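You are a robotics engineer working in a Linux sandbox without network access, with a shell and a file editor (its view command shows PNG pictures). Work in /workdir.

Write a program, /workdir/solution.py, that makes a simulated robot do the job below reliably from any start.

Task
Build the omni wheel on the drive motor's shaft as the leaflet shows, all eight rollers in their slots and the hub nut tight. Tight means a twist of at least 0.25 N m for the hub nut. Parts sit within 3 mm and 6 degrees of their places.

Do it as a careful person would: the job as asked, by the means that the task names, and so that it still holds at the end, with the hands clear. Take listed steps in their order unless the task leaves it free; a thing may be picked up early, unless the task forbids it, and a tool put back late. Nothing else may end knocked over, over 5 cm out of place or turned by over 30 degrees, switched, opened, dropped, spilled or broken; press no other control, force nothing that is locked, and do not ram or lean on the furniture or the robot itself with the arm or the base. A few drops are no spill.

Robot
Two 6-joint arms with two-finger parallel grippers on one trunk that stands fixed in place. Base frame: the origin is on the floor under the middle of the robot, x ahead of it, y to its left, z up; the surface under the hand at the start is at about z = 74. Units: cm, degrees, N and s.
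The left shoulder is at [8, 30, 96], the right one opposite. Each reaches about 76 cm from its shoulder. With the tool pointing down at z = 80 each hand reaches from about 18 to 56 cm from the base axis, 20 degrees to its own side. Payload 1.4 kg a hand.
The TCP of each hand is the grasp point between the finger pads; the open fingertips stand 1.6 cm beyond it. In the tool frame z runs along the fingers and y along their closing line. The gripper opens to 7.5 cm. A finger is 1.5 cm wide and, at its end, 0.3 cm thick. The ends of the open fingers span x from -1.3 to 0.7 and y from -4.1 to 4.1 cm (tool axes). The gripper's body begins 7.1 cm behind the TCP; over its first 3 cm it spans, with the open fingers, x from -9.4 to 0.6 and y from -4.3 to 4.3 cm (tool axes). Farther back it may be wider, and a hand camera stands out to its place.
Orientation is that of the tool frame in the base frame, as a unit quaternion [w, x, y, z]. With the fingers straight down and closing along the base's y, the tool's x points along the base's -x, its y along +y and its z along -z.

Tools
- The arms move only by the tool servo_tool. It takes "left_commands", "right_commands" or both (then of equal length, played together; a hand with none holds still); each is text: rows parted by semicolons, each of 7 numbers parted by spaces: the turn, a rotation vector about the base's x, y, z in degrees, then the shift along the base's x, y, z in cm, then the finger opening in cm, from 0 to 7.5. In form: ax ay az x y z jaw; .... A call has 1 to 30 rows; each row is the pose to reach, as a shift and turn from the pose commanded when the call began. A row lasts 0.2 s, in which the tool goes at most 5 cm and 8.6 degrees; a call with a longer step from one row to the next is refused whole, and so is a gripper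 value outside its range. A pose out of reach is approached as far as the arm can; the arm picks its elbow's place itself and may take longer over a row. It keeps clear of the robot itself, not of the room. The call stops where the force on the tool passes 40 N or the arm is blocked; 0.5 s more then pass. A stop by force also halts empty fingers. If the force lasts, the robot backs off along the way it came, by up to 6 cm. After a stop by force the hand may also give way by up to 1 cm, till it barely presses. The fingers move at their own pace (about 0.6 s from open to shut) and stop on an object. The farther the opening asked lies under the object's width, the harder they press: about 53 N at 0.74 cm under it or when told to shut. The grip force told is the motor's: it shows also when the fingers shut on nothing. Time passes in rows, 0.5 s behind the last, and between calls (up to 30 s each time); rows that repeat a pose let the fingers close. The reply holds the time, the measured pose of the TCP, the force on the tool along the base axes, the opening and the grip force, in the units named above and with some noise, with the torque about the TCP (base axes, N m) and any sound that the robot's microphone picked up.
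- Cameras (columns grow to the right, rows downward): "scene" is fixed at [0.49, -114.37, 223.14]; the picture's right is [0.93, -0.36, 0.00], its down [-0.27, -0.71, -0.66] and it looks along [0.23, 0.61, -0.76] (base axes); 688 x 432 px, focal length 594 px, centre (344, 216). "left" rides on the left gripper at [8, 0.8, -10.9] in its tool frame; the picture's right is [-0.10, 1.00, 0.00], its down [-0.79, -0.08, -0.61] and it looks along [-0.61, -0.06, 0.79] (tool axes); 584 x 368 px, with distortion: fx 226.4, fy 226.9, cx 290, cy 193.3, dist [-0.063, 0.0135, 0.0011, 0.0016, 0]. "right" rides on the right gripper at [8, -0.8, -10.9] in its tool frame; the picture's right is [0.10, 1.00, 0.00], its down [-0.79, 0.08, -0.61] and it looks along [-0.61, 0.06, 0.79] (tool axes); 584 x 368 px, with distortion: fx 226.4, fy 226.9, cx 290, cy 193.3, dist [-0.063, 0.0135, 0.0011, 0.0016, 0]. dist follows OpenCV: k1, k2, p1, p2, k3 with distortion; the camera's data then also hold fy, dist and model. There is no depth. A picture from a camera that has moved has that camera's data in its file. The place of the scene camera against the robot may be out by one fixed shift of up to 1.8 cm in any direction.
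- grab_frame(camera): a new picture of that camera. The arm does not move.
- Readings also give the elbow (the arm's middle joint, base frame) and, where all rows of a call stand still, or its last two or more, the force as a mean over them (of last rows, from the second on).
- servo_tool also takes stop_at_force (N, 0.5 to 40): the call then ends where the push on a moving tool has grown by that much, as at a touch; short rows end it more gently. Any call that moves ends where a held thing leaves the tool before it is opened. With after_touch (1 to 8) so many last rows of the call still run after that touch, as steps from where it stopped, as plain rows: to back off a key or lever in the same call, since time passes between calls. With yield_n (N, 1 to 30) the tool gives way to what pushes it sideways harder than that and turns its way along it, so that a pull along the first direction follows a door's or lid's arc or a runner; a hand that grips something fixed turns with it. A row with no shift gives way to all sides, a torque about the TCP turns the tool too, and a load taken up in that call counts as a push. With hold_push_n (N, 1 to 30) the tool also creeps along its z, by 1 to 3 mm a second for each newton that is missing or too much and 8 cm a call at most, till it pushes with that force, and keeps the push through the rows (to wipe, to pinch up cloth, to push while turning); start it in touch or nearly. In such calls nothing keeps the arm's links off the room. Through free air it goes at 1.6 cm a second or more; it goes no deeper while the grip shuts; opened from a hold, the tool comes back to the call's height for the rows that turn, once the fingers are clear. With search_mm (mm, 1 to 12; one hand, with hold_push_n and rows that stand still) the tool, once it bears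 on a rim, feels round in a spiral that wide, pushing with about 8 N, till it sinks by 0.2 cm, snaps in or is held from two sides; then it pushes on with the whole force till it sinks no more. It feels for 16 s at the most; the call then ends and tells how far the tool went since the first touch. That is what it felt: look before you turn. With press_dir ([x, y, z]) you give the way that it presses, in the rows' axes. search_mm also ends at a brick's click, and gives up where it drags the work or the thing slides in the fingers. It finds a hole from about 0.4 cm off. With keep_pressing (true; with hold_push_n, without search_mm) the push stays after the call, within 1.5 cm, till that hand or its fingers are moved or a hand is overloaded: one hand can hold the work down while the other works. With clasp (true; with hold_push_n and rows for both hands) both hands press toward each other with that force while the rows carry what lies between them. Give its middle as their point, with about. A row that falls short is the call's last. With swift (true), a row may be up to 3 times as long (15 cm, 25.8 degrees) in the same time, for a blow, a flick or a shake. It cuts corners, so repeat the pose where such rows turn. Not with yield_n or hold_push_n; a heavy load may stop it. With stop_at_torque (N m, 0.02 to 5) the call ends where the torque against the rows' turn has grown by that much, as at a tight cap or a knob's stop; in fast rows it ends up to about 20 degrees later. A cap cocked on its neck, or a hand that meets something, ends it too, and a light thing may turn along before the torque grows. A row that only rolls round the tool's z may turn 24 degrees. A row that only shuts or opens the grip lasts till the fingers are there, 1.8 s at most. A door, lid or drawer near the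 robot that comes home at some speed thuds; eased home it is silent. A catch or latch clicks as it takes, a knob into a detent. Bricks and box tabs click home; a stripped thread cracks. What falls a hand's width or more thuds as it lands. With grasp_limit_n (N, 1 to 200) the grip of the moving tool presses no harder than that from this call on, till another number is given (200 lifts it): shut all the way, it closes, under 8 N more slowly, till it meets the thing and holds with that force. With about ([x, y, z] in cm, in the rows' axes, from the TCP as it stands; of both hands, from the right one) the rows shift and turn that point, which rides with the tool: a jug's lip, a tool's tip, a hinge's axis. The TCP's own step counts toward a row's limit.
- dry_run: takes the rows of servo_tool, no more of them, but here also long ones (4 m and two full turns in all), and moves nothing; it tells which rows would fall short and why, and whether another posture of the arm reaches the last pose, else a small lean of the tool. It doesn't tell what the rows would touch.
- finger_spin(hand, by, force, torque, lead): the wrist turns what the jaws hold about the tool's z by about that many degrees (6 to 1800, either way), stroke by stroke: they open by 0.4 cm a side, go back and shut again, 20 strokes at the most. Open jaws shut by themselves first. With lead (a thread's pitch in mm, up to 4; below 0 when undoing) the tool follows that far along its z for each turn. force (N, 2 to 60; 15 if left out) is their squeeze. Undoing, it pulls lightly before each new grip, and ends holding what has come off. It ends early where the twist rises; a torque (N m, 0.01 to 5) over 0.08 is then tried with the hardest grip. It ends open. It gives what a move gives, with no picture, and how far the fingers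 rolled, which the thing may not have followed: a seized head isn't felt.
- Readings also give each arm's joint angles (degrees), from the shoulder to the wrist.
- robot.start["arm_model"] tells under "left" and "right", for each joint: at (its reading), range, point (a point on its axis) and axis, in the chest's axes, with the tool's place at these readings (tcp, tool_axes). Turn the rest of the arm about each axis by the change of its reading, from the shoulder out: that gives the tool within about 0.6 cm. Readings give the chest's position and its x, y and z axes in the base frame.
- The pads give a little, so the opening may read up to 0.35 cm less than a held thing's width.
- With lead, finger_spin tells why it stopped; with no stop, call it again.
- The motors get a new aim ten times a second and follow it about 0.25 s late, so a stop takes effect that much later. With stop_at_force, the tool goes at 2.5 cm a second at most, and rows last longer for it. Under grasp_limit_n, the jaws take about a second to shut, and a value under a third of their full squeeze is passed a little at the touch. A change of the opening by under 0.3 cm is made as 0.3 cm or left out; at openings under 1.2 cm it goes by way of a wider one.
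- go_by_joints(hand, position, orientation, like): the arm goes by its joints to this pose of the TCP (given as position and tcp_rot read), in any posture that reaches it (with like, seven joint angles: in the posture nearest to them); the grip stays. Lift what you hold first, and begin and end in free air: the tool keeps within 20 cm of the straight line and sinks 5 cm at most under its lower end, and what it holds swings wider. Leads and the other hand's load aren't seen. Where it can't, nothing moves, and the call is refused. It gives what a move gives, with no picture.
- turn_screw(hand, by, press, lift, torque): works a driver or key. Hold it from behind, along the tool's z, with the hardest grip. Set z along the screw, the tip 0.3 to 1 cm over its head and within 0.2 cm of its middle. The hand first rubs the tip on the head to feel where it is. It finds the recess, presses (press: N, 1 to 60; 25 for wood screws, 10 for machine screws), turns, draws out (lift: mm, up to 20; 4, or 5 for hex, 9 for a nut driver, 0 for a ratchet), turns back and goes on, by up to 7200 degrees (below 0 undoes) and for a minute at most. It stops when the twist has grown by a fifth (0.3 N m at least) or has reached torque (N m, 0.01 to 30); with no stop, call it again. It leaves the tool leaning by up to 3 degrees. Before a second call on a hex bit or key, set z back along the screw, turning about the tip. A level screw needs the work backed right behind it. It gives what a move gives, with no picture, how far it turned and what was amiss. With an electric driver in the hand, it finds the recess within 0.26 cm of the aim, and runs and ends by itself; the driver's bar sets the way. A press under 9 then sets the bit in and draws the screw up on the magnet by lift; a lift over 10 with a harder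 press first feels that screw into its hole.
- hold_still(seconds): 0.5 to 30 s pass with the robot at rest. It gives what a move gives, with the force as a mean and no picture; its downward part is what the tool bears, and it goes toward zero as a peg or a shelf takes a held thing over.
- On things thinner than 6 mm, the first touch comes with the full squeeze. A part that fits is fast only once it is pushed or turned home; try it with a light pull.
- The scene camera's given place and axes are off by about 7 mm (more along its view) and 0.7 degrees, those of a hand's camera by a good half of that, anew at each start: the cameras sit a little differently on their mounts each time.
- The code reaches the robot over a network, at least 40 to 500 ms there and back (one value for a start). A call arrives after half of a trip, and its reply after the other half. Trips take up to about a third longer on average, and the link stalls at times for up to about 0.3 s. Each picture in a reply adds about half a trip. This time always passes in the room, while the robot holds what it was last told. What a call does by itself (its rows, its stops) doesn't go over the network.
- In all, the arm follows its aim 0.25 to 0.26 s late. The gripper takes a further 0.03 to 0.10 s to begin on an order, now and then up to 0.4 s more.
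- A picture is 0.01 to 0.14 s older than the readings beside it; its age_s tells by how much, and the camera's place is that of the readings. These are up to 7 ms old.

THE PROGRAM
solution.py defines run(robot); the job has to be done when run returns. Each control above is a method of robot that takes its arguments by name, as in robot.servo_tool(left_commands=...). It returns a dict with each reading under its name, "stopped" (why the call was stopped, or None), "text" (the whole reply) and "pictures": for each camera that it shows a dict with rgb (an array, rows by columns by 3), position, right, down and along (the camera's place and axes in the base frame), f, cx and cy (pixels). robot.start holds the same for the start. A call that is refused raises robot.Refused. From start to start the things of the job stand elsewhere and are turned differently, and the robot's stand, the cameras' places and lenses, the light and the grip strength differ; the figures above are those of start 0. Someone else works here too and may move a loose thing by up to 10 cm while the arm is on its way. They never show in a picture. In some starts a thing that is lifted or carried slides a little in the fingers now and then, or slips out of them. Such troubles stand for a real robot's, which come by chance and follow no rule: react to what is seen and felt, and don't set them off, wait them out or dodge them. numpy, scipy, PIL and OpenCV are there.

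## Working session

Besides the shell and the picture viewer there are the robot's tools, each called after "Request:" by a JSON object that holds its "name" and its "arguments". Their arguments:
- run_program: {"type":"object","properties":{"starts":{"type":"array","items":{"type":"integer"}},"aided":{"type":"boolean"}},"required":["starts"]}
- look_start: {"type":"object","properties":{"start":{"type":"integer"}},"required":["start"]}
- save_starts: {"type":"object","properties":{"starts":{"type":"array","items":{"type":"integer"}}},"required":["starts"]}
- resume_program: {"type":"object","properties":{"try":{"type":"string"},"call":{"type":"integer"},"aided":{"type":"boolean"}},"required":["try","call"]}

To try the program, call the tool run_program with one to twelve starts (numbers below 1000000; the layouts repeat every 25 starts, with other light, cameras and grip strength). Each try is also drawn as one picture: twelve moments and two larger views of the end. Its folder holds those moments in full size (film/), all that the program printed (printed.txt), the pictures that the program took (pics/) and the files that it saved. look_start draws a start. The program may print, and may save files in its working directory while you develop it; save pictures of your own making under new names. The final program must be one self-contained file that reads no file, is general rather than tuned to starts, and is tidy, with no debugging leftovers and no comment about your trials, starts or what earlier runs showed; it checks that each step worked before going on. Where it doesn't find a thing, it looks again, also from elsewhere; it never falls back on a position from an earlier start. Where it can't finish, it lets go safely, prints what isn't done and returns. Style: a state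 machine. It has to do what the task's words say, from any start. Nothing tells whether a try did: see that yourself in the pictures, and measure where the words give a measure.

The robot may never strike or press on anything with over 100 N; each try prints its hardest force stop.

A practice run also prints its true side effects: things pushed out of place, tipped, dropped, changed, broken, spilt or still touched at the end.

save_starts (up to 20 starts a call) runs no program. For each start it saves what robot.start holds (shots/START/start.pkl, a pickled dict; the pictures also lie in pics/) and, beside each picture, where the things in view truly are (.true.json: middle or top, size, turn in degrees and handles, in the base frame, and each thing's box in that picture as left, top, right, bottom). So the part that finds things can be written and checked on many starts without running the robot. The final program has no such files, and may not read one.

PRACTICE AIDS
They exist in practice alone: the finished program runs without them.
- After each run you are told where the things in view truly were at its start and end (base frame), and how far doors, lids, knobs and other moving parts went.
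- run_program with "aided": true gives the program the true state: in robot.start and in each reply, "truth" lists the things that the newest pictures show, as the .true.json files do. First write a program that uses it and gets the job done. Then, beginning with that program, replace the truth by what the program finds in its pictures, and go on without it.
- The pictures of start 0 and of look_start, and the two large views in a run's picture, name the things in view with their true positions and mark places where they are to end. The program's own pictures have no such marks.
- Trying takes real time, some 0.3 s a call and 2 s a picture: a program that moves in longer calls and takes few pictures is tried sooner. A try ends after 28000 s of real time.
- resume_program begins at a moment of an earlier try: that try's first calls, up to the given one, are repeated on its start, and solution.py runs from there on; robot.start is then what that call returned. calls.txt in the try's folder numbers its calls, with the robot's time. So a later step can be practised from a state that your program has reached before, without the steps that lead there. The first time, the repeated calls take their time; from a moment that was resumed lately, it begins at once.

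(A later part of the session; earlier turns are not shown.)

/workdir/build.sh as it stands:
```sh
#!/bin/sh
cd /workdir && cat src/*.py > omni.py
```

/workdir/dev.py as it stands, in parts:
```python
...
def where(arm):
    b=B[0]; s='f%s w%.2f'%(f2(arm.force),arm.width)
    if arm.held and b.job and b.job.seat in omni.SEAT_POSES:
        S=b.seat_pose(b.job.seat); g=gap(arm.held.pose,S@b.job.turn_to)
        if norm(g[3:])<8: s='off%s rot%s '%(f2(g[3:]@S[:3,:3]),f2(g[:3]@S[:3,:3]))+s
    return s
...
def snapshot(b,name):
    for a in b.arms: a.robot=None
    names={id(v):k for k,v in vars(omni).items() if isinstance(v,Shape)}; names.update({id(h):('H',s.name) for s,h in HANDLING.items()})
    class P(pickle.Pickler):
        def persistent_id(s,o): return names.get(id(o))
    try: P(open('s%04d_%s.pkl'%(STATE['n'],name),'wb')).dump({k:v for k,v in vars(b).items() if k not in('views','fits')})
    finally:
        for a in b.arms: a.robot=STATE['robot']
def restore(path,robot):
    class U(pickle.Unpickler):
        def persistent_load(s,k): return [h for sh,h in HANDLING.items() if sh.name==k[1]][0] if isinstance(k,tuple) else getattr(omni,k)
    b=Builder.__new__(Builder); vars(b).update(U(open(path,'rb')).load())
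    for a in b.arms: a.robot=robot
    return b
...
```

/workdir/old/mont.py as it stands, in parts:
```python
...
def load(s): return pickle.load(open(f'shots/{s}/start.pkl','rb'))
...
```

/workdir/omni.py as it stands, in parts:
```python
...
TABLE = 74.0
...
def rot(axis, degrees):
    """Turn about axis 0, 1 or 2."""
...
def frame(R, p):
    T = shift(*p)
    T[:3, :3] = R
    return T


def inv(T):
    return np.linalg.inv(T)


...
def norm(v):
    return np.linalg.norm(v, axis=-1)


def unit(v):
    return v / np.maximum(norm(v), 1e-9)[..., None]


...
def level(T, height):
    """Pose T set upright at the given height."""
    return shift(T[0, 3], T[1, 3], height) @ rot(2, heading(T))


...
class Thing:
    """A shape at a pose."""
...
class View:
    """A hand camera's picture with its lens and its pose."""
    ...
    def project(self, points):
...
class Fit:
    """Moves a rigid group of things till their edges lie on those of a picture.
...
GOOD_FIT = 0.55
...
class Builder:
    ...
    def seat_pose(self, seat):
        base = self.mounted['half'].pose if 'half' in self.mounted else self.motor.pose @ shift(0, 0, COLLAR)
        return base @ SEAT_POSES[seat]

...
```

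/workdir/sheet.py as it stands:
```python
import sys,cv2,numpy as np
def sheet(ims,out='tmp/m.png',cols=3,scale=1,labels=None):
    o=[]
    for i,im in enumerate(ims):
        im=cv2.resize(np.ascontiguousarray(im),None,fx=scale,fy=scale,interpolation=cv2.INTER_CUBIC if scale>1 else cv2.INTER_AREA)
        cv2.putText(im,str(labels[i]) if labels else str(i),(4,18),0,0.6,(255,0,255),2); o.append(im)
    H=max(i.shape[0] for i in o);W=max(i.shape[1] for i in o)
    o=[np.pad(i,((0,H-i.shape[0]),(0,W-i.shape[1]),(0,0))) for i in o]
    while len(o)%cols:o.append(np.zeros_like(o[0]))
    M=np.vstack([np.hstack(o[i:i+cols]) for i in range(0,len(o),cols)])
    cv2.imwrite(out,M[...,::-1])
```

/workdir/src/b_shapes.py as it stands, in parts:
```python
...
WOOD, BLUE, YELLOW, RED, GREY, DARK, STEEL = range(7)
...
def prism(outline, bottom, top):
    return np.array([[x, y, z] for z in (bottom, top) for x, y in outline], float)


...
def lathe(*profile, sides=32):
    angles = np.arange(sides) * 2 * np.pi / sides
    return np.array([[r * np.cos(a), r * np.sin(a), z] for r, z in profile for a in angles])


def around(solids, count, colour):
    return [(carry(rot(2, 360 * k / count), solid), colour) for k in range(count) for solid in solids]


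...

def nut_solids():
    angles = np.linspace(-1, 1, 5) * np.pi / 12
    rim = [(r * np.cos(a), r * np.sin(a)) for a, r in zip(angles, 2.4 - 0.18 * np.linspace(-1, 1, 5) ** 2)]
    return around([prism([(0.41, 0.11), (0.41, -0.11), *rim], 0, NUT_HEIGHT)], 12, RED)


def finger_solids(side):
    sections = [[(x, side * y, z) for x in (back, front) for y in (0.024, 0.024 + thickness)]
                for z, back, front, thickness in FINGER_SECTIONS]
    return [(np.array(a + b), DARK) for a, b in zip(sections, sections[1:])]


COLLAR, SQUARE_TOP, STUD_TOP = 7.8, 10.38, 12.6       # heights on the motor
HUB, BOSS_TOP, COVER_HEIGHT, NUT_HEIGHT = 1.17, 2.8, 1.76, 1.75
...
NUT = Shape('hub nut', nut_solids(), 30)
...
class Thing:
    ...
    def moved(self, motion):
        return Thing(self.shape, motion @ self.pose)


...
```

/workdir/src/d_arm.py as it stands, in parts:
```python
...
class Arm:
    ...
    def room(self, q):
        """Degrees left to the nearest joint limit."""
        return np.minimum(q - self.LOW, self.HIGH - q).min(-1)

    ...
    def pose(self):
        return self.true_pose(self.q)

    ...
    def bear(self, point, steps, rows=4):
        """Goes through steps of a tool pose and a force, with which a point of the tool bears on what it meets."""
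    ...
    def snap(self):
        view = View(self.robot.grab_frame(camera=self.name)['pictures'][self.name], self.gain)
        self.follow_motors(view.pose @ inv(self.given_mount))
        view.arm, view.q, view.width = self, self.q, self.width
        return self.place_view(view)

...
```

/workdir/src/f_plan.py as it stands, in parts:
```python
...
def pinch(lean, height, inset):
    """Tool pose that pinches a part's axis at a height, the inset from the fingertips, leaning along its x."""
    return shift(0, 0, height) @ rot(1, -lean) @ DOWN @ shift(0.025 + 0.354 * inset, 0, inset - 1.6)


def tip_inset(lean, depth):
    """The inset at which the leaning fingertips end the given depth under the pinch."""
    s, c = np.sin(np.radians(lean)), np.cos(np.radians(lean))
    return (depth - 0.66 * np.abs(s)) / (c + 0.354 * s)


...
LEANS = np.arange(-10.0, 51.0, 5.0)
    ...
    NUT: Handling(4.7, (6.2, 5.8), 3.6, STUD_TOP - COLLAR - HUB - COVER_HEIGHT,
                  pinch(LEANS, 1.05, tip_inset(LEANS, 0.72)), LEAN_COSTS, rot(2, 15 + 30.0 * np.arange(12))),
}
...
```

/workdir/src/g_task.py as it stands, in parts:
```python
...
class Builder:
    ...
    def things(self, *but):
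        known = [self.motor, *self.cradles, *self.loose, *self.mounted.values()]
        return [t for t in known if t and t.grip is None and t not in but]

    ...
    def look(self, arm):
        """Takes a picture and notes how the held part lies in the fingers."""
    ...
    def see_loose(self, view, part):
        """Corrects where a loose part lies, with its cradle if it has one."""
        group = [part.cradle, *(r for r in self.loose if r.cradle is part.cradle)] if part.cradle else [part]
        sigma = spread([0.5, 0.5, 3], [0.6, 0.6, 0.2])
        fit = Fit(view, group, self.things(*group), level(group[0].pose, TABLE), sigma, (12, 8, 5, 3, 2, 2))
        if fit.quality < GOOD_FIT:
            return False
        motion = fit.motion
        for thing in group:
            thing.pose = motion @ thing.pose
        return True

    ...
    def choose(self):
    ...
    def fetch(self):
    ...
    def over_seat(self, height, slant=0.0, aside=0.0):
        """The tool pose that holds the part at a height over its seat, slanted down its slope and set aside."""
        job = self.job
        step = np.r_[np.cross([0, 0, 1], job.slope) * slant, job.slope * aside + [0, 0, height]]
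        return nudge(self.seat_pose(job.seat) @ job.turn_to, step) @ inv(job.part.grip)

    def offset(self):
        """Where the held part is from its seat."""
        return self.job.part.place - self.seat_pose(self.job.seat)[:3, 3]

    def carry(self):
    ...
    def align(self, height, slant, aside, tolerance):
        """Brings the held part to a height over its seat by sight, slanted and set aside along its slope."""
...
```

View /workdir/runs/019_start6/film.png

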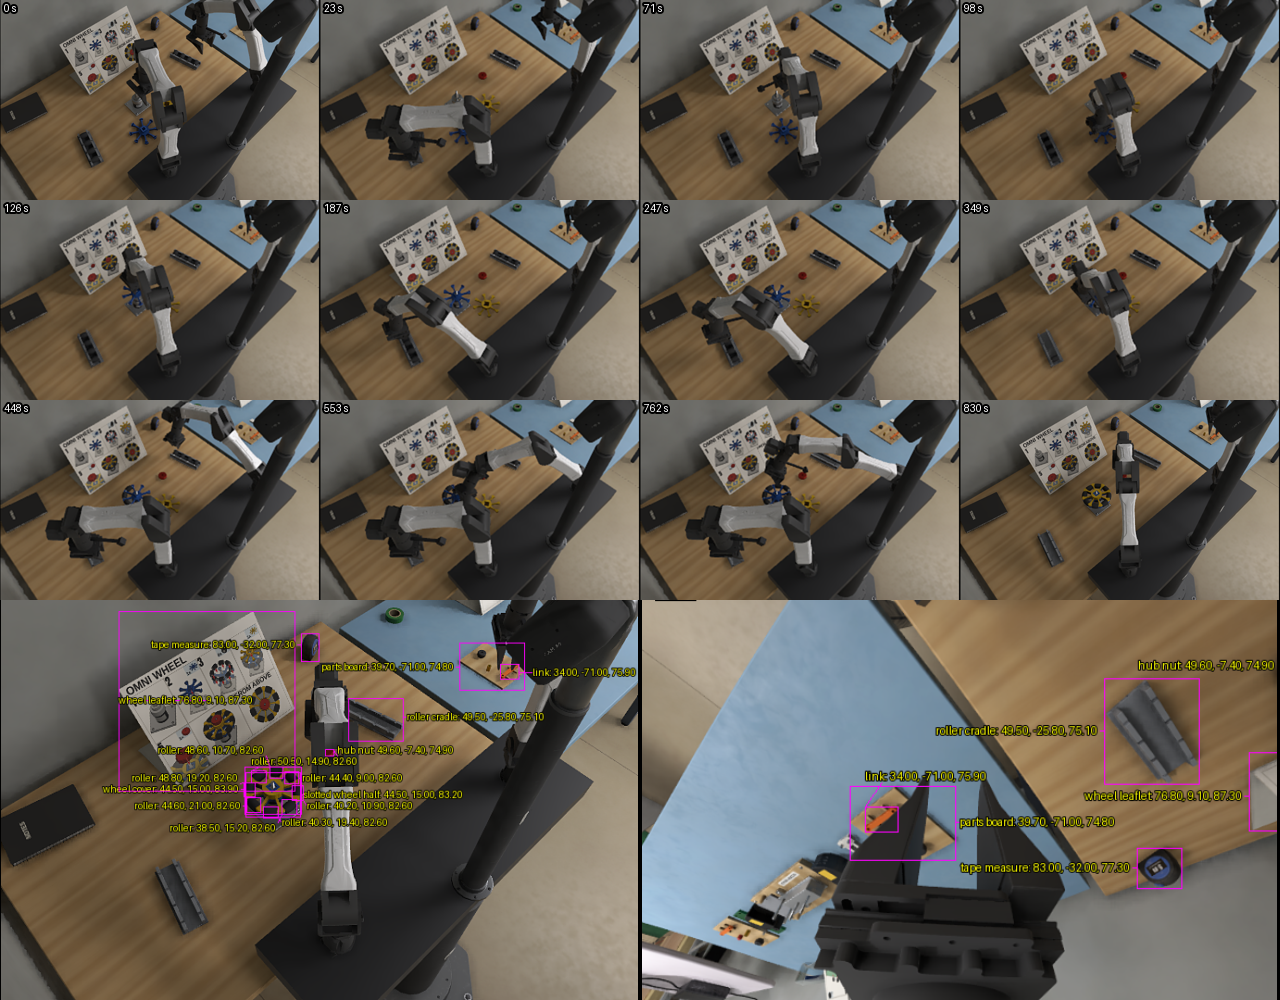

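```bash
cd /workdir; awk '/job left roller|job right roller/{p=1} /job .* cover/{p=0} p' runs/019_start6/dev.txt | grep -E "job|bear|relax|RELEASE|set_jaw|FALSE" | cut -c1-100; cat > tmp/z.py <<'E'
import sys; sys.path.insert(0,'/workdir')
from dbg import *
ims=[cv2.imread('runs/019_start6/v%04d.jpg'%n)[...,::-1][:,200:1000] for n in (499,497,109,482)]
sheet(ims,cols=2,scale=1)
E
python tmp/z.py
```

```text
 job left roller [47.54 45.24 76.10] -> 0 cost 0.0 lean 15 tilts 0 3
   set_jaw 102  f[-1.90 -0.30 0.50] w2.41
   trim 117 FALSE off[-0.22 -0.03 1.97] rot[0.02 7.21 0.36] f[1.80 -0.70 -0.60] w2.41
   bear 122  off[-0.01 0.21 1.13] rot[0.37 6.89 -0.03] f[-0.20 0.40 0.30] w2.41
   bear 123  off[0.45 0.19 1.00] rot[0.43 6.11 0.21] f[-1.90 -2.20 0.10] w2.41
   bear 124  off[0.24 -0.02 -0.16] rot[0.41 -0.21 0.21] f[0.50 -0.90 3.90] w2.41
RELEASE @125 t=224
   relax 126  off[0.25 0.08 -0.12] rot[0.45 -0.85 0.61] f[-0.80 -0.30 0.40] w2.41
   set_jaw 127  f[0.10 0.60 0.70] w3.13
 job left roller [42.91 46.34 76.16] -> 1 cost 0.0 lean 15 tilts 0 3
   set_jaw 138  f[-0.90 -0.50 2.20] w2.41
   bear 161  off[0.17 0.07 1.10] rot[0.14 6.45 -0.07] f[-0.60 1.00 1.60] w2.41
   bear 162  off[0.36 0.05 0.99] rot[-0.05 6.08 0.04] f[3.40 -1.30 0.50] w2.41
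   bear 163  off[0.14 -0.11 -0.09] rot[-0.07 -0.23 0.14] f[0.00 -0.50 2.60] w2.41
RELEASE @164 t=293
   relax 165  off[0.08 -0.13 -0.02] rot[-0.10 -0.64 0.05] f[-1.80 -0.60 -0.10] w2.41
   set_jaw 166  f[-0.10 0.80 0.10] w3.13
 job left roller [38.48 47.42 76.22] -> 2 cost 0.0 lean 15 tilts 0 3
   trim 180 FALSE f[-0.60 -0.30 0.30] w3.64
   set_jaw 181  f[-1.40 -0.20 0.50] w2.41
   trim 196 FALSE off[-0.09 0.11 1.90] rot[-0.19 6.84 -0.61] f[-1.70 0.70 -1.10] w2.41
   bear 198  off[0.40 -0.00 0.79] rot[-0.27 5.80 -0.10] f[-1.00 0.40 0.80] w2.41
   bear 199  off[0.40 0.00 0.85] rot[-0.23 5.88 -0.03] f[3.20 0.20 -1.00] w2.41
   bear 200  off[0.23 0.05 -0.05] rot[-0.37 -0.66 0.03] f[0.00 0.20 3.00] w2.41
RELEASE @201 t=358
   relax 202  off[0.18 0.09 0.03] rot[-0.24 -1.00 -0.13] f[-0.70 0.10 1.50] w2.41
   set_jaw 203  f[-0.50 0.40 0.00] w3.13
 job left roller [34.07 48.48 76.24] -> 3 cost 0.0 lean 15 tilts 0 3
   set_jaw 217  f[0.10 -0.20 1.30] w2.45
   bear 240  off[0.00 -0.24 1.15] rot[-0.29 6.73 0.05] f[-0.30 0.00 1.40] w2.41
   bear 241  off[0.32 -0.14 1.05] rot[-0.27 6.16 -0.22] f[-0.60 1.80 0.30] w2.41
   bear 242  off[0.09 0.02 -0.16] rot[-0.02 -0.21 -0.30] f[1.00 0.90 6.50] w2.41
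RELEASE @243 t=425
   relax 244  off[0.11 -0.01 -0.11] rot[-0.08 -0.38 -0.30] f[-0.70 1.10 2.80] w2.41
   set_jaw 245  f[-0.40 0.70 -0.10] w3.13
 job right roller [55.09 -25.22 76.10] -> 5 cost 0.1 lean 15 tilts 0 6
   set_jaw 255  f[-2.50 -0.50 2.10] w2.41
   trim 270 FALSE off[-0.09 0.09 2.07] rot[0.45 6.81 0.77] f[-0.70 -0.40 -0.10] w2.41
   trim 278 FALSE off[-0.12 -0.06 1.87] rot[-0.03 6.54 1.08] f[2.40 2.90 -0.30] w2.41
   bear 286  off[-0.25 -0.15 0.93] rot[-0.44 7.34 0.57] f[-2.30 -3.40 -0.40] w2.41
   bear 287  off[0.33 -0.06 0.98] rot[-0.32 6.86 -0.04] f[-1.90 0.10 -1.30] w2.41
   bear 288  off[0.19 -0.11 -0.38] rot[-0.50 -0.08 0.19] f[-0.10 1.70 3.30] w2.41
RELEASE @289 t=502
   relax 290  off[0.20 -0.01 -0.14] rot[-0.10 0.71 -0.03] f[-0.10 0.20 -0.30] w2.41
   set_jaw 291  f[2.30 0.80 0.00] w3.13
 job right roller [50.85 -26.55 75.79] -> 4 cost 0.2 lean 20 tilts 0 6
   trim 305 FALSE f[-1.90 0.10 0.00] w3.64
   set_jaw 306  f[-0.70 -0.20 0.00] w2.41
   trim 320 FALSE off[-0.22 -0.06 2.19] rot[-0.25 7.89 0.11] f[1.00 0.60 -1.10] w2.41
   trim 330 FALSE off[-0.26 0.05 1.99] rot[0.16 8.05 0.19] f[1.80 0.60 0.30] w2.41
   bear 332  off[0.23 -0.25 1.29] rot[-0.40 6.46 -0.05] f[-2.00 -1.60 1.30] w2.41
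   bear 333  off[0.36 -0.25 1.24] rot[-0.39 6.07 0.18] f[-1.20 0.80 2.50] w2.41
   relax 334  off[0.30 -0.19 1.40] rot[-0.23 6.22 0.18] f[-0.10 1.00 0.80] w2.41
   bear 342  off[0.10 -0.06 1.19] rot[-0.18 6.29 -0.02] f[-0.50 -0.30 0.70] w2.41
   bear 343  off[0.22 -0.10 1.06] rot[-0.12 6.15 -0.08] f[0.60 3.40 0.10] w2.41
   bear 344  off[0.62 0.04 1.26] rot[-0.14 -0.68 -0.83] f[-1.70 -1.30 6.90] w2.41
   relax 346  off[0.68 0.08 1.55] rot[0.12 -0.94 -0.84] f[-1.10 0.40 2.60] w2.41
   trim 356 FALSE off[-0.10 0.01 1.84] rot[0.07 7.26 -0.07] f[-0.50 -0.90 0.70] w2.41
   trim 364 FALSE off[-0.14 -0.08 2.02] rot[0.13 7.18 0.15] f[0.20 0.10 1.80] w2.41
   trim 372 FALSE off[-0.06 -0.05 1.88] rot[0.02 6.87 0.02] f[-0.70 -2.00 -0.10] w2.41
   bear 375  off[-0.01 -0.16 1.25] rot[-0.66 6.78 -0.05] f[-1.20 -2.50 0.90] w2.41
   bear 376  off[0.54 -0.13 0.82] rot[-1.11 5.84 -0.18] f[-0.10 1.40 2.00] w2.41
   bear 377  off[0.22 0.12 0.26] rot[-0.16 -0.08 -0.59] f[-1.00 0.60 2.60] w2.41
RELEASE @378 t=630
   relax 379  off[0.14 0.18 0.41] rot[0.03 -0.01 -0.51] f[0.30 0.60 1.30] w2.41
   set_jaw 380  f[0.50 2.00 1.00] w3.13
 job right roller [46.29 -27.31 75.80] -> 6 cost 0.1 lean 15 tilts 0 6
   trim 394 FALSE f[-0.10 0.40 0.10] w3.64
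   set_jaw 395  f[-0.70 -0.30 -0.20] w2.41
   bear 409  off[-0.24 -0.39 0.94] rot[-0.77 -6.34 0.08] f[0.00 0.20 0.40] w2.41
   bear 410  off[-0.36 -0.17 0.95] rot[-0.50 -6.13 0.14] f[1.10 -1.90 0.90] w2.41
   bear 411  off[-0.33 -0.19 0.28] rot[-0.65 0.39 0.05] f[-1.30 -0.50 3.30] w2.41
RELEASE @412 t=686
   relax 413  off[-0.37 -0.15 0.47] rot[-0.50 1.61 0.10] f[0.60 0.10 1.00] w2.41
   set_jaw 414  f[0.50 1.20 0.60] w3.13
 job right roller [41.82 -28.18 75.95] -> 7 cost 1.0 lean 25 tilts 0 9
   trim 428 FALSE f[-1.90 0.80 5.70] w3.64
   set_jaw 429  f[-1.10 -0.20 4.70] w2.45
   trim 448 FALSE off[0.05 0.05 1.84] rot[0.11 -6.96 0.57] f[-0.20 0.90 -0.10] w2.45
   bear 458  off[-0.29 -0.12 0.89] rot[-0.25 -6.24 -0.11] f[0.60 0.20 0.10] w2.45
   bear 459  off[-0.33 -0.10 0.89] rot[-0.24 -6.16 -0.09] f[1.20 0.00 0.70] w2.41
   bear 460  off[-0.12 -0.11 0.24] rot[-0.03 0.14 -0.10] f[-2.40 -0.90 0.60] w2.41
RELEASE @461 t=757
   relax 462  off[-0.08 -0.11 -0.09] rot[-0.04 0.28 0.14] f[0.40 1.10 0.50] w2.41
   set_jaw 463  f[3.30 2.60 -0.70] w3.13
```

View /workdir/tmp/m.png

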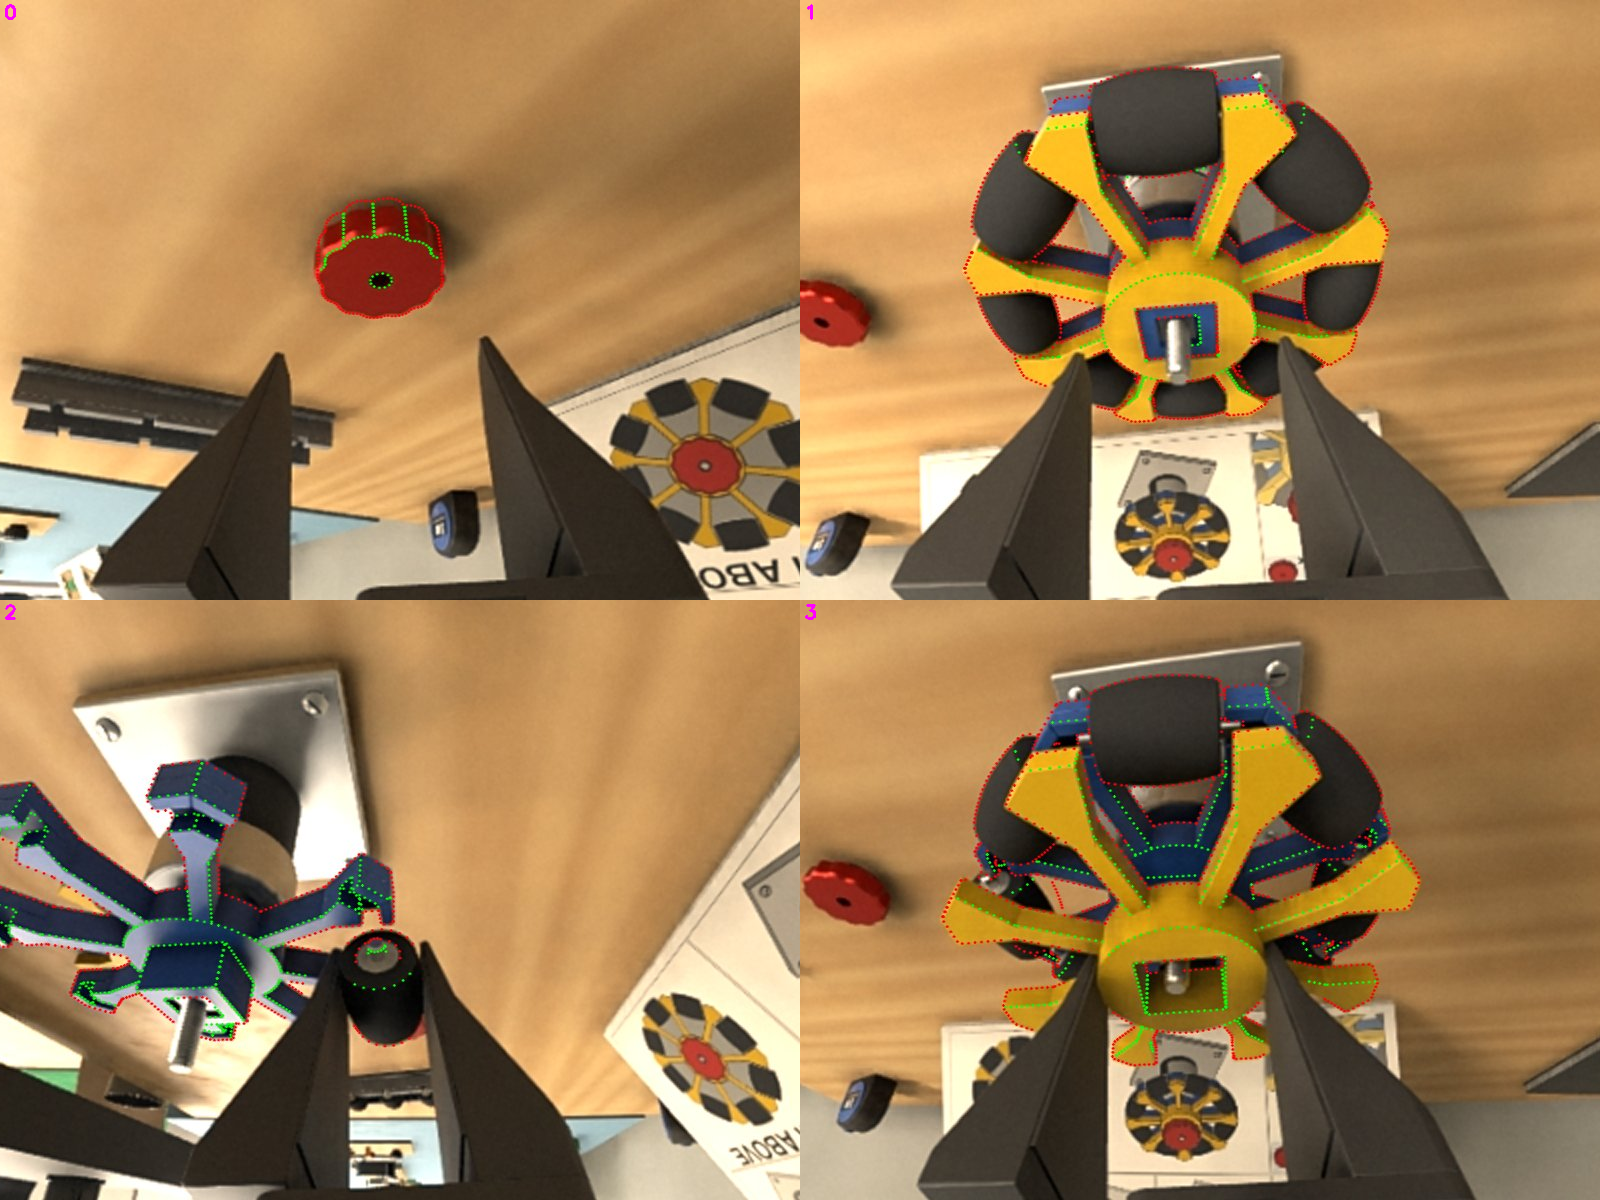

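```bash
cd /workdir; cat > tmp/z.py <<'E'
import sys; sys.path.insert(0,'/workdir')
from dbg import *
C=pickle.load(open('runs/019_start6/calls.pkl','rb'))
p=C[499][2]['pictures']['left']['rgb']
L=C[0][2]['pictures']['scene']['rgb']
sheet([cv2.convertScaleAbs(p[85:170,245:335],alpha=1.6)],cols=1,scale=9)
print(C[499][2]['truth'])
E
python tmp/z.py | grep -o "{'name': 'hub nut[^}]*}"; grep -n "nut" old/vis.py | head
```

```text
{'name': 'hub nut', 'centre': [49.6, -7.4, 74.9], 'size': [4.8, 4.8, 1.8], 'yaw': -131.0, 'tilt': 0, 'foot_top_z': [74.0, 75.7]}
175:def nut(p):
```

View /workdir/tmp/m.png

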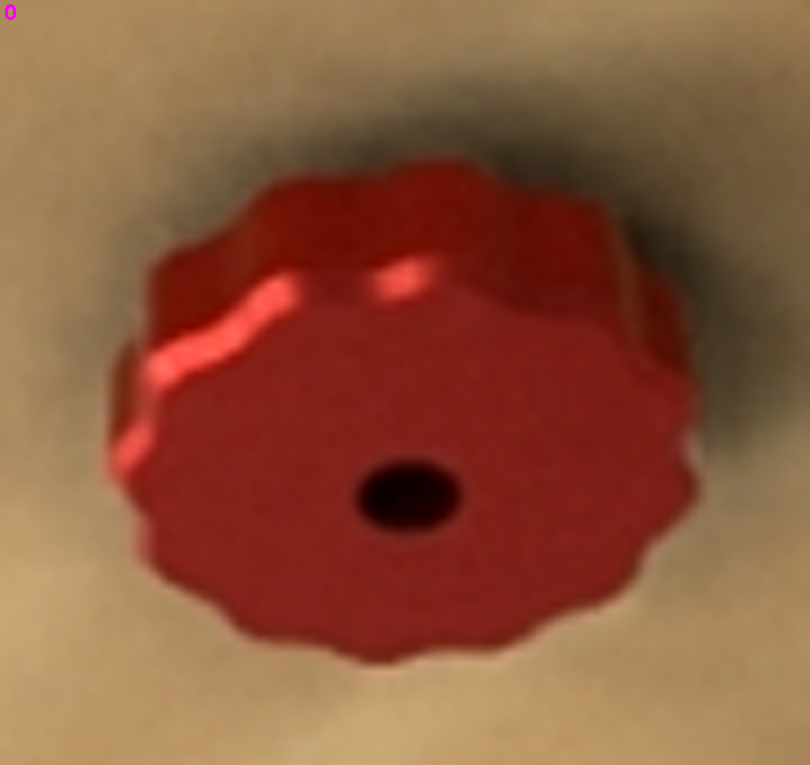

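```bash
cd /workdir; python - <<'E'
s=open('src/b_shapes.py').read()
a=s.index("def nut_solids"); b=s.index("def finger_solids")
s=s[:a]+'''def nut_solids():
    lobe = [(2.4 - 0.09 * abs(k), np.radians(7.5 * k)) for k in range(-2, 3)]
    wedges = [prism([(0.41, 0.11), (0.41, -0.11), *[((r - bevel) * np.cos(a), (r - bevel) * np.sin(a)) for r, a in lobe]],
                    0.1 - bevel, NUT_HEIGHT - 0.1 + bevel) for bevel in (0, 0.1)]
    return around([np.vstack(wedges)], 12, RED)


'''+s[b:]
open('src/b_shapes.py','w').write(s)
s=open('src/g_task.py').read()
s=s.replace("""        fit = Fit(view, group, self.things(*group), level(group[0].pose, TABLE), sigma, (12, 8, 5, 3, 2, 2))
        if fit.quality < GOOD_FIT:
            return False
        motion = fit.motion
""","""        starts = group[0].pose @ rot(2, np.array([0.0, -10, 10] if part.shape is NUT else [0.0]))
        fits = [Fit(view, [t.moved(T @ inv(starts[0])) for t in group], self.things(*group), level(T, TABLE), sigma, (12, 8, 5, 3, 2, 2)) for T in starts]
        fit = max(fits, key=lambda f: f.evidence)
        if fit.quality < GOOD_FIT:
            return False
        motion = fit.pose @ inv(starts[0])
""")
open('src/g_task.py','w').write(s)
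E
sh build.sh; cat > solution.py <<'E'
import sys
sys.path.insert(0,'/workdir')
import dev
from dev import *
def tr(b):
    T=[t for t in STATE['last'].get('truth',[]) if t['name']=='hub nut']
    return (T[0]['centre'],T[0]['yaw'],T[0]['tilt']) if T else None
def body(b):
    b.choose(); b.fetch(); b.carry()
    job=b.job; arm,part,way=job.arm,job.part,job.handling
    b.align(way.entry+.5,0,0,.06); print(STATE['n'],where(arm),tr(b))
    snapshot(b,'engage')
    pt=part.grip[:3,3]; down=np.array([0,0,-1.])
    for f in (1,3,5):
        arm.bear(pt,[(b.over_seat(way.entry),f*down)]); print(f,where(arm),tr(b))
    t0=job.turn_to
    for a in (10,20,0,-20,-40,-60):
        job.turn_to=t0@rot(2,a*1.)
        arm.bear(pt,[(b.over_seat(b.offset()[2]),3*down)]); print(a,where(arm),tr(b),arm.torque,arm.room(arm.q).round())
    b.look(arm)
def run(robot): dev.run(robot,'/workdir/runs/019_start6/s0497_choose.pkl',body)
E
```

```text
(no output)
```

Request:
{"name": "resume_program", "arguments": {"try": "019_start6", "call": 497, "aided": true}}

```text
start 6: the program ran to its end; ended at 892 s after 35 calls; force stops 0; side effects: ow nut is still touched; picture: runs/020_start6/film.png
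truly, at the start (base frame, cm): slotted wheel half middle [30.8, 22.7, 75.4], turned -97.0 degrees; wheel cover middle [34.2, 4.1, 74.9], turned -54.0 degrees; roller middle [34.2, 48.7, 76.1], turned -103.0 degrees; roller middle [38.7, 47.7, 76.1], turned -103.0 degrees; roller middle [43.2, 46.7, 76.1], turned -103.0 degrees; roller middle [47.6, 45.7, 76.1], turned -103.0 degrees; roller middle [42.9, -27.2, 76.1], turned -77.0 degrees; roller middle [47.4, -26.2, 76.1], turned -77.0 degrees; roller middle [51.9, -25.2, 76.1], turned -77.0 degrees; roller middle [56.4, -24.2, 76.1], turned -77.0 degrees; hub nut middle [49.6, -7.4, 74.9], turned -131.0 degrees; roller cradle middle [49.7, -25.7, 75.1], turned -77.0 degrees; roller cradle middle [41.0, 47.2, 75.1], turned -103.0 degrees; parts board middle [39.7, -71.0, 74.8], turned -90.0 degrees; tape measure middle [83.0, -32.0, 77.3], turned -65.0 degrees
truly, at the end (base frame, cm): slotted wheel half middle [44.5, 15.0, 83.2], turned 179.0 degrees; wheel cover middle [44.5, 15.0, 83.9], turned -91.0 degrees; roller middle [40.3, 19.4, 82.6], turned -136.0 degrees; roller middle [44.6, 21.0, 82.6], turned 179.0 degrees; roller middle [48.8, 19.2, 82.6], turned 134.0 degrees; roller middle [50.5, 14.9, 82.6], turned 89.0 degrees; roller middle [44.4, 9.0, 82.6], turned 179.0 degrees; roller middle [38.5, 15.2, 82.6], turned -91.0 degrees; roller middle [40.2, 10.9, 82.6], turned 134.0 degrees; hub nut middle [43.9, 15.9, 87.6], turned -137.0 degrees; wheel leaflet middle [76.8, 9.1, 87.3], turned -88.0 degrees; roller cradle middle [40.9, 47.0, 75.1], turned -102.0 degrees; link middle [34.0, -71.0, 75.9], turned -90.0 degrees; parts board middle [39.7, -71.0, 74.8], turned -90.0 degrees; roller cradle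 middle [49.5, -25.8, 75.1], turned -77.0 degrees
522 off[-0.04 -0.01 2.38] rot[0.77 -1.14 -0.41] f[-0.40 -0.10 -0.20] w4.69 ([43.3, 14.8, 88.6], -78.0, 1)
1 off[-0.38 0.24 1.43] rot[0.43 0.84 0.28] f[-2.60 1.00 -1.60] w4.69 ([43.0, 15.1, 87.7], -77.0, 3)
3 off[-0.39 0.23 1.39] rot[0.45 0.97 0.16] f[-2.30 0.30 0.40] w4.69 ([43.0, 15.1, 87.7], -77.0, 3)
5 off[-0.46 0.25 1.34] rot[0.49 1.07 0.15] f[-0.10 0.50 5.00] w4.69 ([43.0, 15.1, 87.7], -78.0, 3)
10 off[-0.32 0.07 1.35] rot[0.08 0.68 -0.07] f[-1.50 1.80 3.60] w4.69 ([43.1, 14.7, 87.6], -68.0, 2) [-0.02 -0.07 -0.04] 42.0
20 off[-0.21 -0.04 1.31] rot[-0.10 0.05 -0.06] f[-3.10 1.50 2.90] w4.69 ([43.4, 14.5, 87.6], -57.0, 2) [-0.04 -0.04 -0.04] 38.0
0 off[0.01 0.08 1.41] rot[0.16 0.06 -0.28] f[1.20 -0.10 1.40] w4.69 ([43.5, 14.9, 87.6], -78.0, 2) [ 0.02 -0.02  0.06] 46.0
-20 off[0.03 0.12 1.42] rot[0.47 -0.00 0.05] f[1.70 -0.70 0.40] w4.69 ([43.5, 15.3, 87.6], -98.0, 2) [0.01 0.   0.01] 51.0
-40 off[0.10 0.09 1.37] rot[0.17 -0.07 0.10] f[0.50 -0.40 3.10] w4.69 ([43.7, 15.6, 87.6], -117.0, 2) [-0.01  0.01  0.01] 52.0
-60 off[0.19 0.05 1.35] rot[0.06 -0.44 0.08] f[-2.00 0.80 2.80] w4.69 ([43.9, 15.9, 87.6], -137.0, 1) [-0.01 -0.08  0.04] 49.0
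mounted ['half', 0, 1, 2, 3, 5, 4, 6, 7, 'cover'] real 32 s
```

```bash
cd /workdir; head -42 runs/020_start6/dev.txt | cut -c1-110; ls runs/020_start6/v*; cat > tmp/o.py <<'E'
import sys,glob; sys.path.insert(0,'/workdir')
import cv2
from sheet import sheet
run=glob.glob('runs/%s_*'%sys.argv[1])[0] if '_' not in sys.argv[1] else 'runs/'+sys.argv[1]
ns=[int(a) for a in sys.argv[2:]]
ims=[cv2.imread('%s/v%04d.jpg'%(run,n))[...,::-1][:,200:1000] for n in ns]
sheet(ims,cols=2 if len(ns)<5 else 3,scale=1 if len(ns)<3 else .75,labels=ns)
E
python tmp/o.py 020 $(ls runs/020_start6/v* | sed 's/.*v0*//;s/.jpg//' | sed -n '2,5p')
```

```text
CHOOSE @497 t=0
 job left hub nut [48.39 -7.58 74.00] -> nut cost 0.2 lean 25 tilts 0 0
FETCH @497 t=0
   sweep 498  f[0.50 -0.10 0.60] w6.15
   truth [49.6, -7.4, 74.9] yaw -131.0 tilt 0 off[5.49 -22.31 -10.71]
   fit 499 hub nut q0.59 n55 b-0.38 [0.08 0.31 1.67 0.86 -0.30 -0.11]
   fit 499 hub nut q0.45 n56 b-0.27 [-0.04 0.13 4.07 0.75 -0.23 -0.01]
   fit 499 hub nut q0.67 n55 b-0.48 [0.25 0.13 -3.06 0.85 -0.32 -0.10]
   glide 500  f[-3.70 2.50 0.20] w6.15
   truth [49.6, -7.4, 74.9] yaw -131.0 tilt 0 off[5.49 -22.31 -10.71]
   fit 501 hub nut q0.70 n64 b-0.60 [-0.24 -0.17 -3.23 0.06 -0.41 -0.01]
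   fit 501 hub nut q0.63 n64 b-0.53 [-0.16 -0.10 3.77 0.04 -0.43 -0.01]
   fit 501 hub nut q0.49 n66 b-0.19 [-0.06 -0.24 -0.96 -0.02 -0.27 0.09]
   glide 502  f[-2.10 2.60 0.30] w6.15
   trim 509 FALSE f[1.30 -0.30 2.20] w6.15
   set_jaw 510  f[-0.70 0.50 2.40] w4.69
   glide 511  f[-0.10 -0.20 -0.70] w4.69
   truth [49.2, -7.4, 76.5] yaw -131.0 tilt 1 off[5.09 -22.31 -9.11]
   fit 512 hub nut q0.71 n49 b-0.00 [0.32 0.42 -0.10 0.12 -0.15 -0.09]
CARRY @512 t=847
   sweep 513  off[0.09 -0.51 4.84] rot[-0.58 -0.22 -0.74] f[1.20 0.10 -0.20] w4.69
   truth [43.7, 14.7, 90.9] yaw -77.0 tilt 1 off[-0.79 -0.31 5.29]
   fit 514 hub nut q0.62 n51 b0.14 [-0.26 -0.55 0.83 0.16 -0.00 -0.10]
   fit 514 slotted half q0.86 n504 b0.08 [0.03 0.07 -0.36 -0.14 -0.28 -0.06]
   glide 515  off[0.23 0.02 3.94] rot[-0.52 -0.74 0.26] f[-0.10 0.60 -0.60] w4.69
   glide 516  off[0.01 -0.01 2.50] rot[-0.02 0.09 -0.10] f[0.60 -0.30 0.60] w4.69
   truth [43.5, 14.7, 88.7] yaw -78.0 tilt 0 off[-0.99 -0.32 3.09]
   fit 517 hub nut q0.63 n50 b0.34 [-0.12 -0.30 0.58 0.05 0.01 -0.03]
   fit 517 slotted half q0.88 n521 b0.12 [0.17 0.10 0.33 0.00 0.14 -0.02]
   trim 521  off[-0.03 -0.03 2.41] rot[-0.05 -0.09 0.04] f[-0.40 -0.10 -0.20] w4.69
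   truth [43.3, 14.8, 88.6] yaw -78.0 tilt 1 off[-1.20 -0.22 2.99]
   fit 522 hub nut q0.66 n51 b0.24 [0.65 -1.21 -0.37 0.02 0.01 -0.01]
   fit 522 slotted half q0.90 n513 b0.09 [-0.06 -0.09 -0.01 0.04 -0.01 -0.02]
   bear 523  off[-0.38 0.24 1.43] rot[0.43 0.84 0.28] f[-2.60 1.00 -1.60] w4.69
   bear 524  off[-0.39 0.23 1.39] rot[0.45 0.97 0.16] f[-2.30 0.30 0.40] w4.69
   bear 525  off[-0.46 0.25 1.34] rot[0.49 1.07 0.15] f[-0.10 0.50 5.00] w4.69
   bear 526  off[-0.32 0.07 1.35] rot[0.08 0.68 -0.07] f[-1.50 1.80 3.60] w4.69
   bear 527  off[-0.21 -0.04 1.31] rot[-0.10 0.05 -0.06] f[-3.10 1.50 2.90] w4.69
   bear 528  off[0.01 0.08 1.41] rot[0.16 0.06 -0.28] f[1.20 -0.10 1.40] w4.69
   bear 529  off[0.03 0.12 1.42] rot[0.47 -0.00 0.05] f[1.70 -0.70 0.40] w4.69
   bear 530  off[0.10 0.09 1.37] rot[0.17 -0.07 0.10] f[0.50 -0.40 3.10] w4.69
   bear 531  off[0.19 0.05 1.35] rot[0.06 -0.44 0.08] f[-2.00 0.80 2.80] w4.69
runs/020_start6/v0499.jpg
runs/020_start6/v0501.jpg
runs/020_start6/v0512.jpg
runs/020_start6/v0514.jpg
runs/020_start6/v0517.jpg
runs/020_start6/v0522.jpg
runs/020_start6/v0532.jpg
```

View /workdir/tmp/m.png

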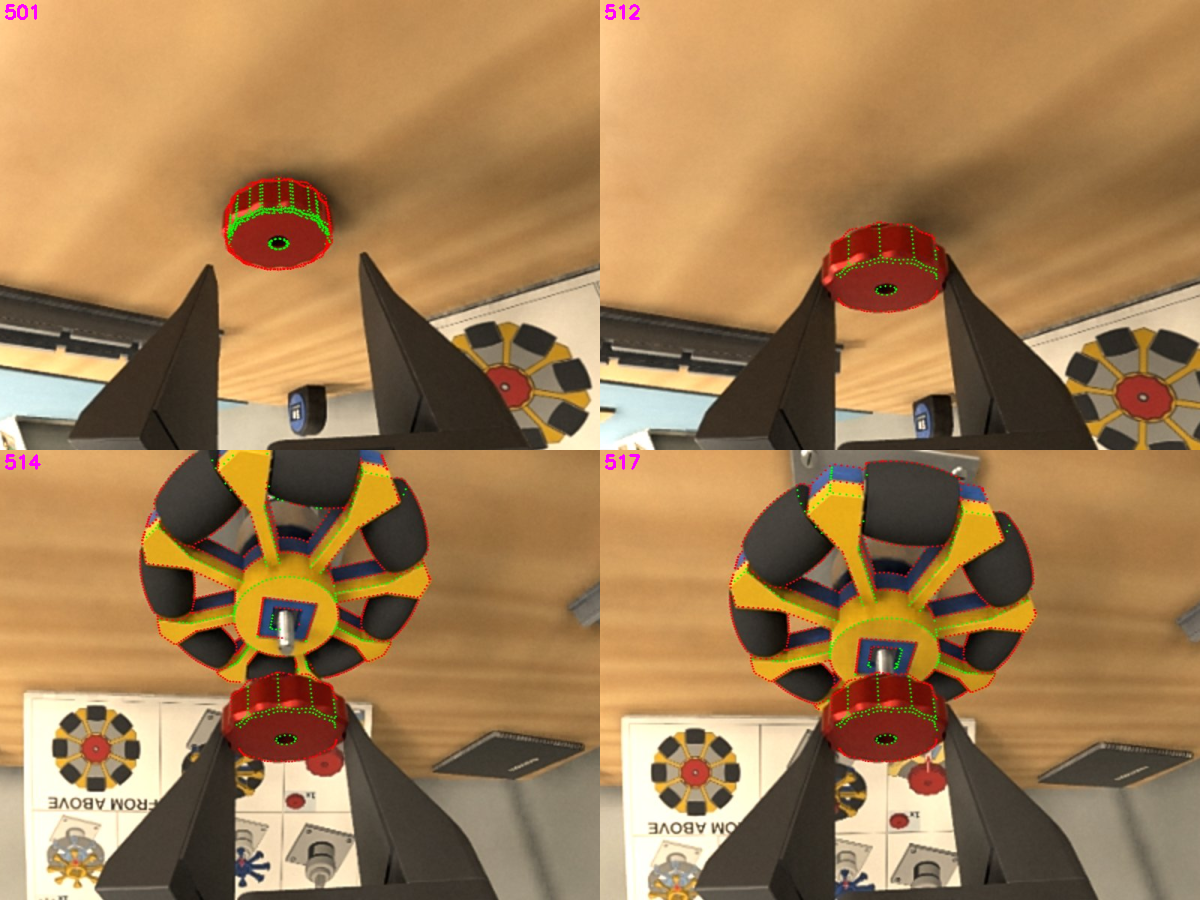

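```bash
cd /workdir; cat > tmp/z.py <<'E'
import sys,os; sys.path.insert(0,'/workdir'); os.chdir('/workdir/tmp')
import dev
from dbg import *
os.chdir('/workdir')
C=pickle.load(open('runs/020_start6/calls.pkl','rb'))
b=dev.restore('runs/020_start6/s0522_engage.pkl',None); a=b.arms[0]
out=C[522-497][2]
class G:
    def grab_frame(camera): return out
a.robot=G; v=a.snap(); print(v.focal,v.dist)
nut=a.held; print(nut.grip[:3,3],inv(b.job.grip)[:3,3],norm(nut.place-v.eye))
S=b.seat_pose('half')[:3,3]
tp=np.array([43.3,14.8,88.6-.875])-[44.5,15,81.8]+S
print(tp,nut.place,norm(tp-v.eye))
ims=[]
for P in (nut.pose,frame(nut.pose[:3,:3],tp)):
    im=cv2.resize(cv2.convertScaleAbs(v.rgb,alpha=1.5),None,fx=6,fy=6,interpolation=cv2.INTER_CUBIC)
    for t,c in [(Thing(NUT,P),(0,255,0))]+[(f,(0,255,255)) for f in v.fingers]:
        for u in v.project(carry(t.pose,t.shape.edges[:,:3])): cv2.circle(im,tuple(int(x) for x in (u+.5)*6),1,c,-1)
    ims.append(im[125*6:240*6,230*6:360*6])
sheet(ims,cols=2)
E
python tmp/z.py
```

```text
[226.4 226.9] [-0.06  0.01  0.    0.    0.  ]
[ 0.24 -0.06  2.59] [0.27 0.   2.13] 15.22135530703565
[42.7  14.52 87.77] [43.93 14.73 87.15] 13.849306427342803
```

View /workdir/tmp/m.png

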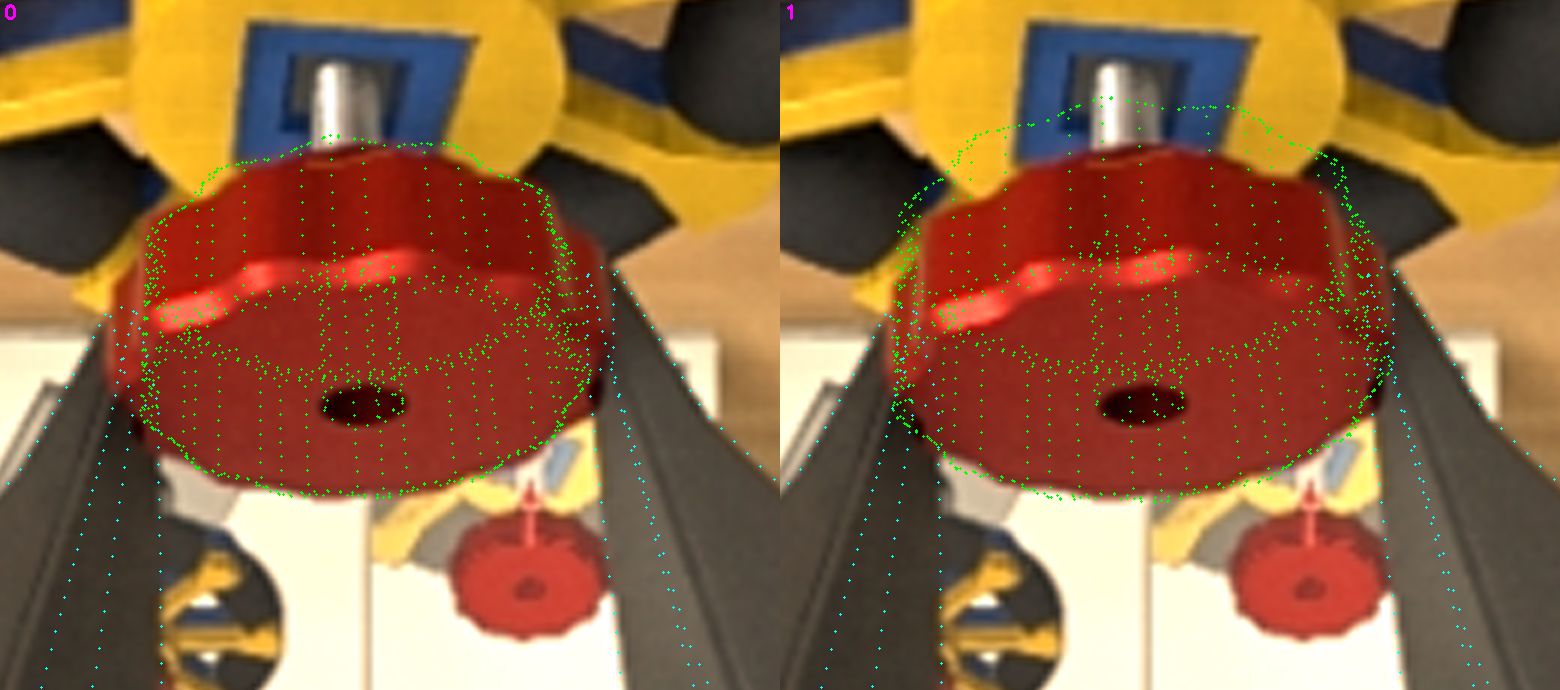

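```bash
cd /workdir; cat > tmp/z.py <<'E'
import sys; sys.path.insert(0,'/workdir')
from dbg import *
C=pickle.load(open('runs/019_start6/calls.pkl','rb'))
o=[]
for n,(name,kw,out) in enumerate(C):
    if name=='grab_frame':
        v=View(out['pictures'][kw['camera']]); p=np.array([49.6,-7.4,74.9]); d=p-v.eye; u=v.project(p)
        if (u>30).all() and (u<v.size-30).all() and d@v.pose[:3,2]>0:
            u=u.astype(int); im=v.rgb[u[1]-30:u[1]+30,u[0]-30:u[0]+30]
            red=((im[...,0]>2.5*im[...,1])&(im[...,0]>50)).sum()
            if red>150: o.append((np.degrees(np.arcsin(-unit(d)[2])),norm(d),n,im))
o.sort(key=lambda x:x[0]); o=o[:10]
sheet([cv2.convertScaleAbs(x[3],alpha=1.5) for x in o],cols=5,scale=5,labels=['%d el%.0f d%.0f'%(x[2],x[0],x[1]) for x in o])
E
python tmp/z.py
```

```text
(no output)
```

View /workdir/tmp/m.png

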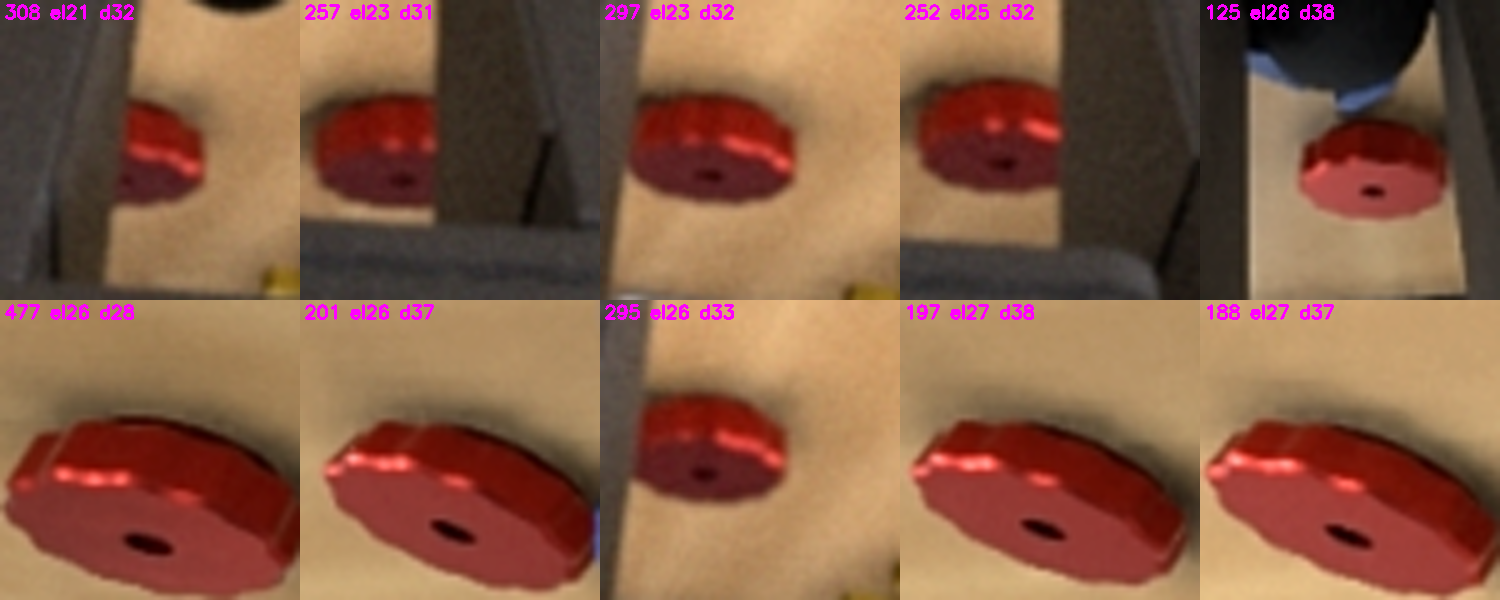

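```bash
cd /workdir; python - <<'E'
s=open('src/b_shapes.py').read()
s=s.replace("""                    0.1 - bevel, NUT_HEIGHT - 0.1 + bevel) for bevel in (0, 0.1)]
    return around([np.vstack(wedges)], 12, RED)""","""                    0.55, NUT_HEIGHT - 0.1 + bevel) for bevel in (0, 0.1)]
    return around([np.vstack(wedges)], 12, RED) + [(lathe((1.65, 0), (1.65, 0.55)), RED)]""")
s=s.replace("7.8, 10.38, 12.6 ","7.8, 10.38, 12.68")
open('src/b_shapes.py','w').write(s)
s=open('src/f_plan.py').read()
s=s.replace("pinch(LEANS, 1.05, tip_inset(LEANS, 0.72))","pinch(LEANS, 1.15, tip_inset(LEANS, 0.8))")
open('src/f_plan.py','w').write(s)
E
sh build.sh
```

```text
(no output)
```

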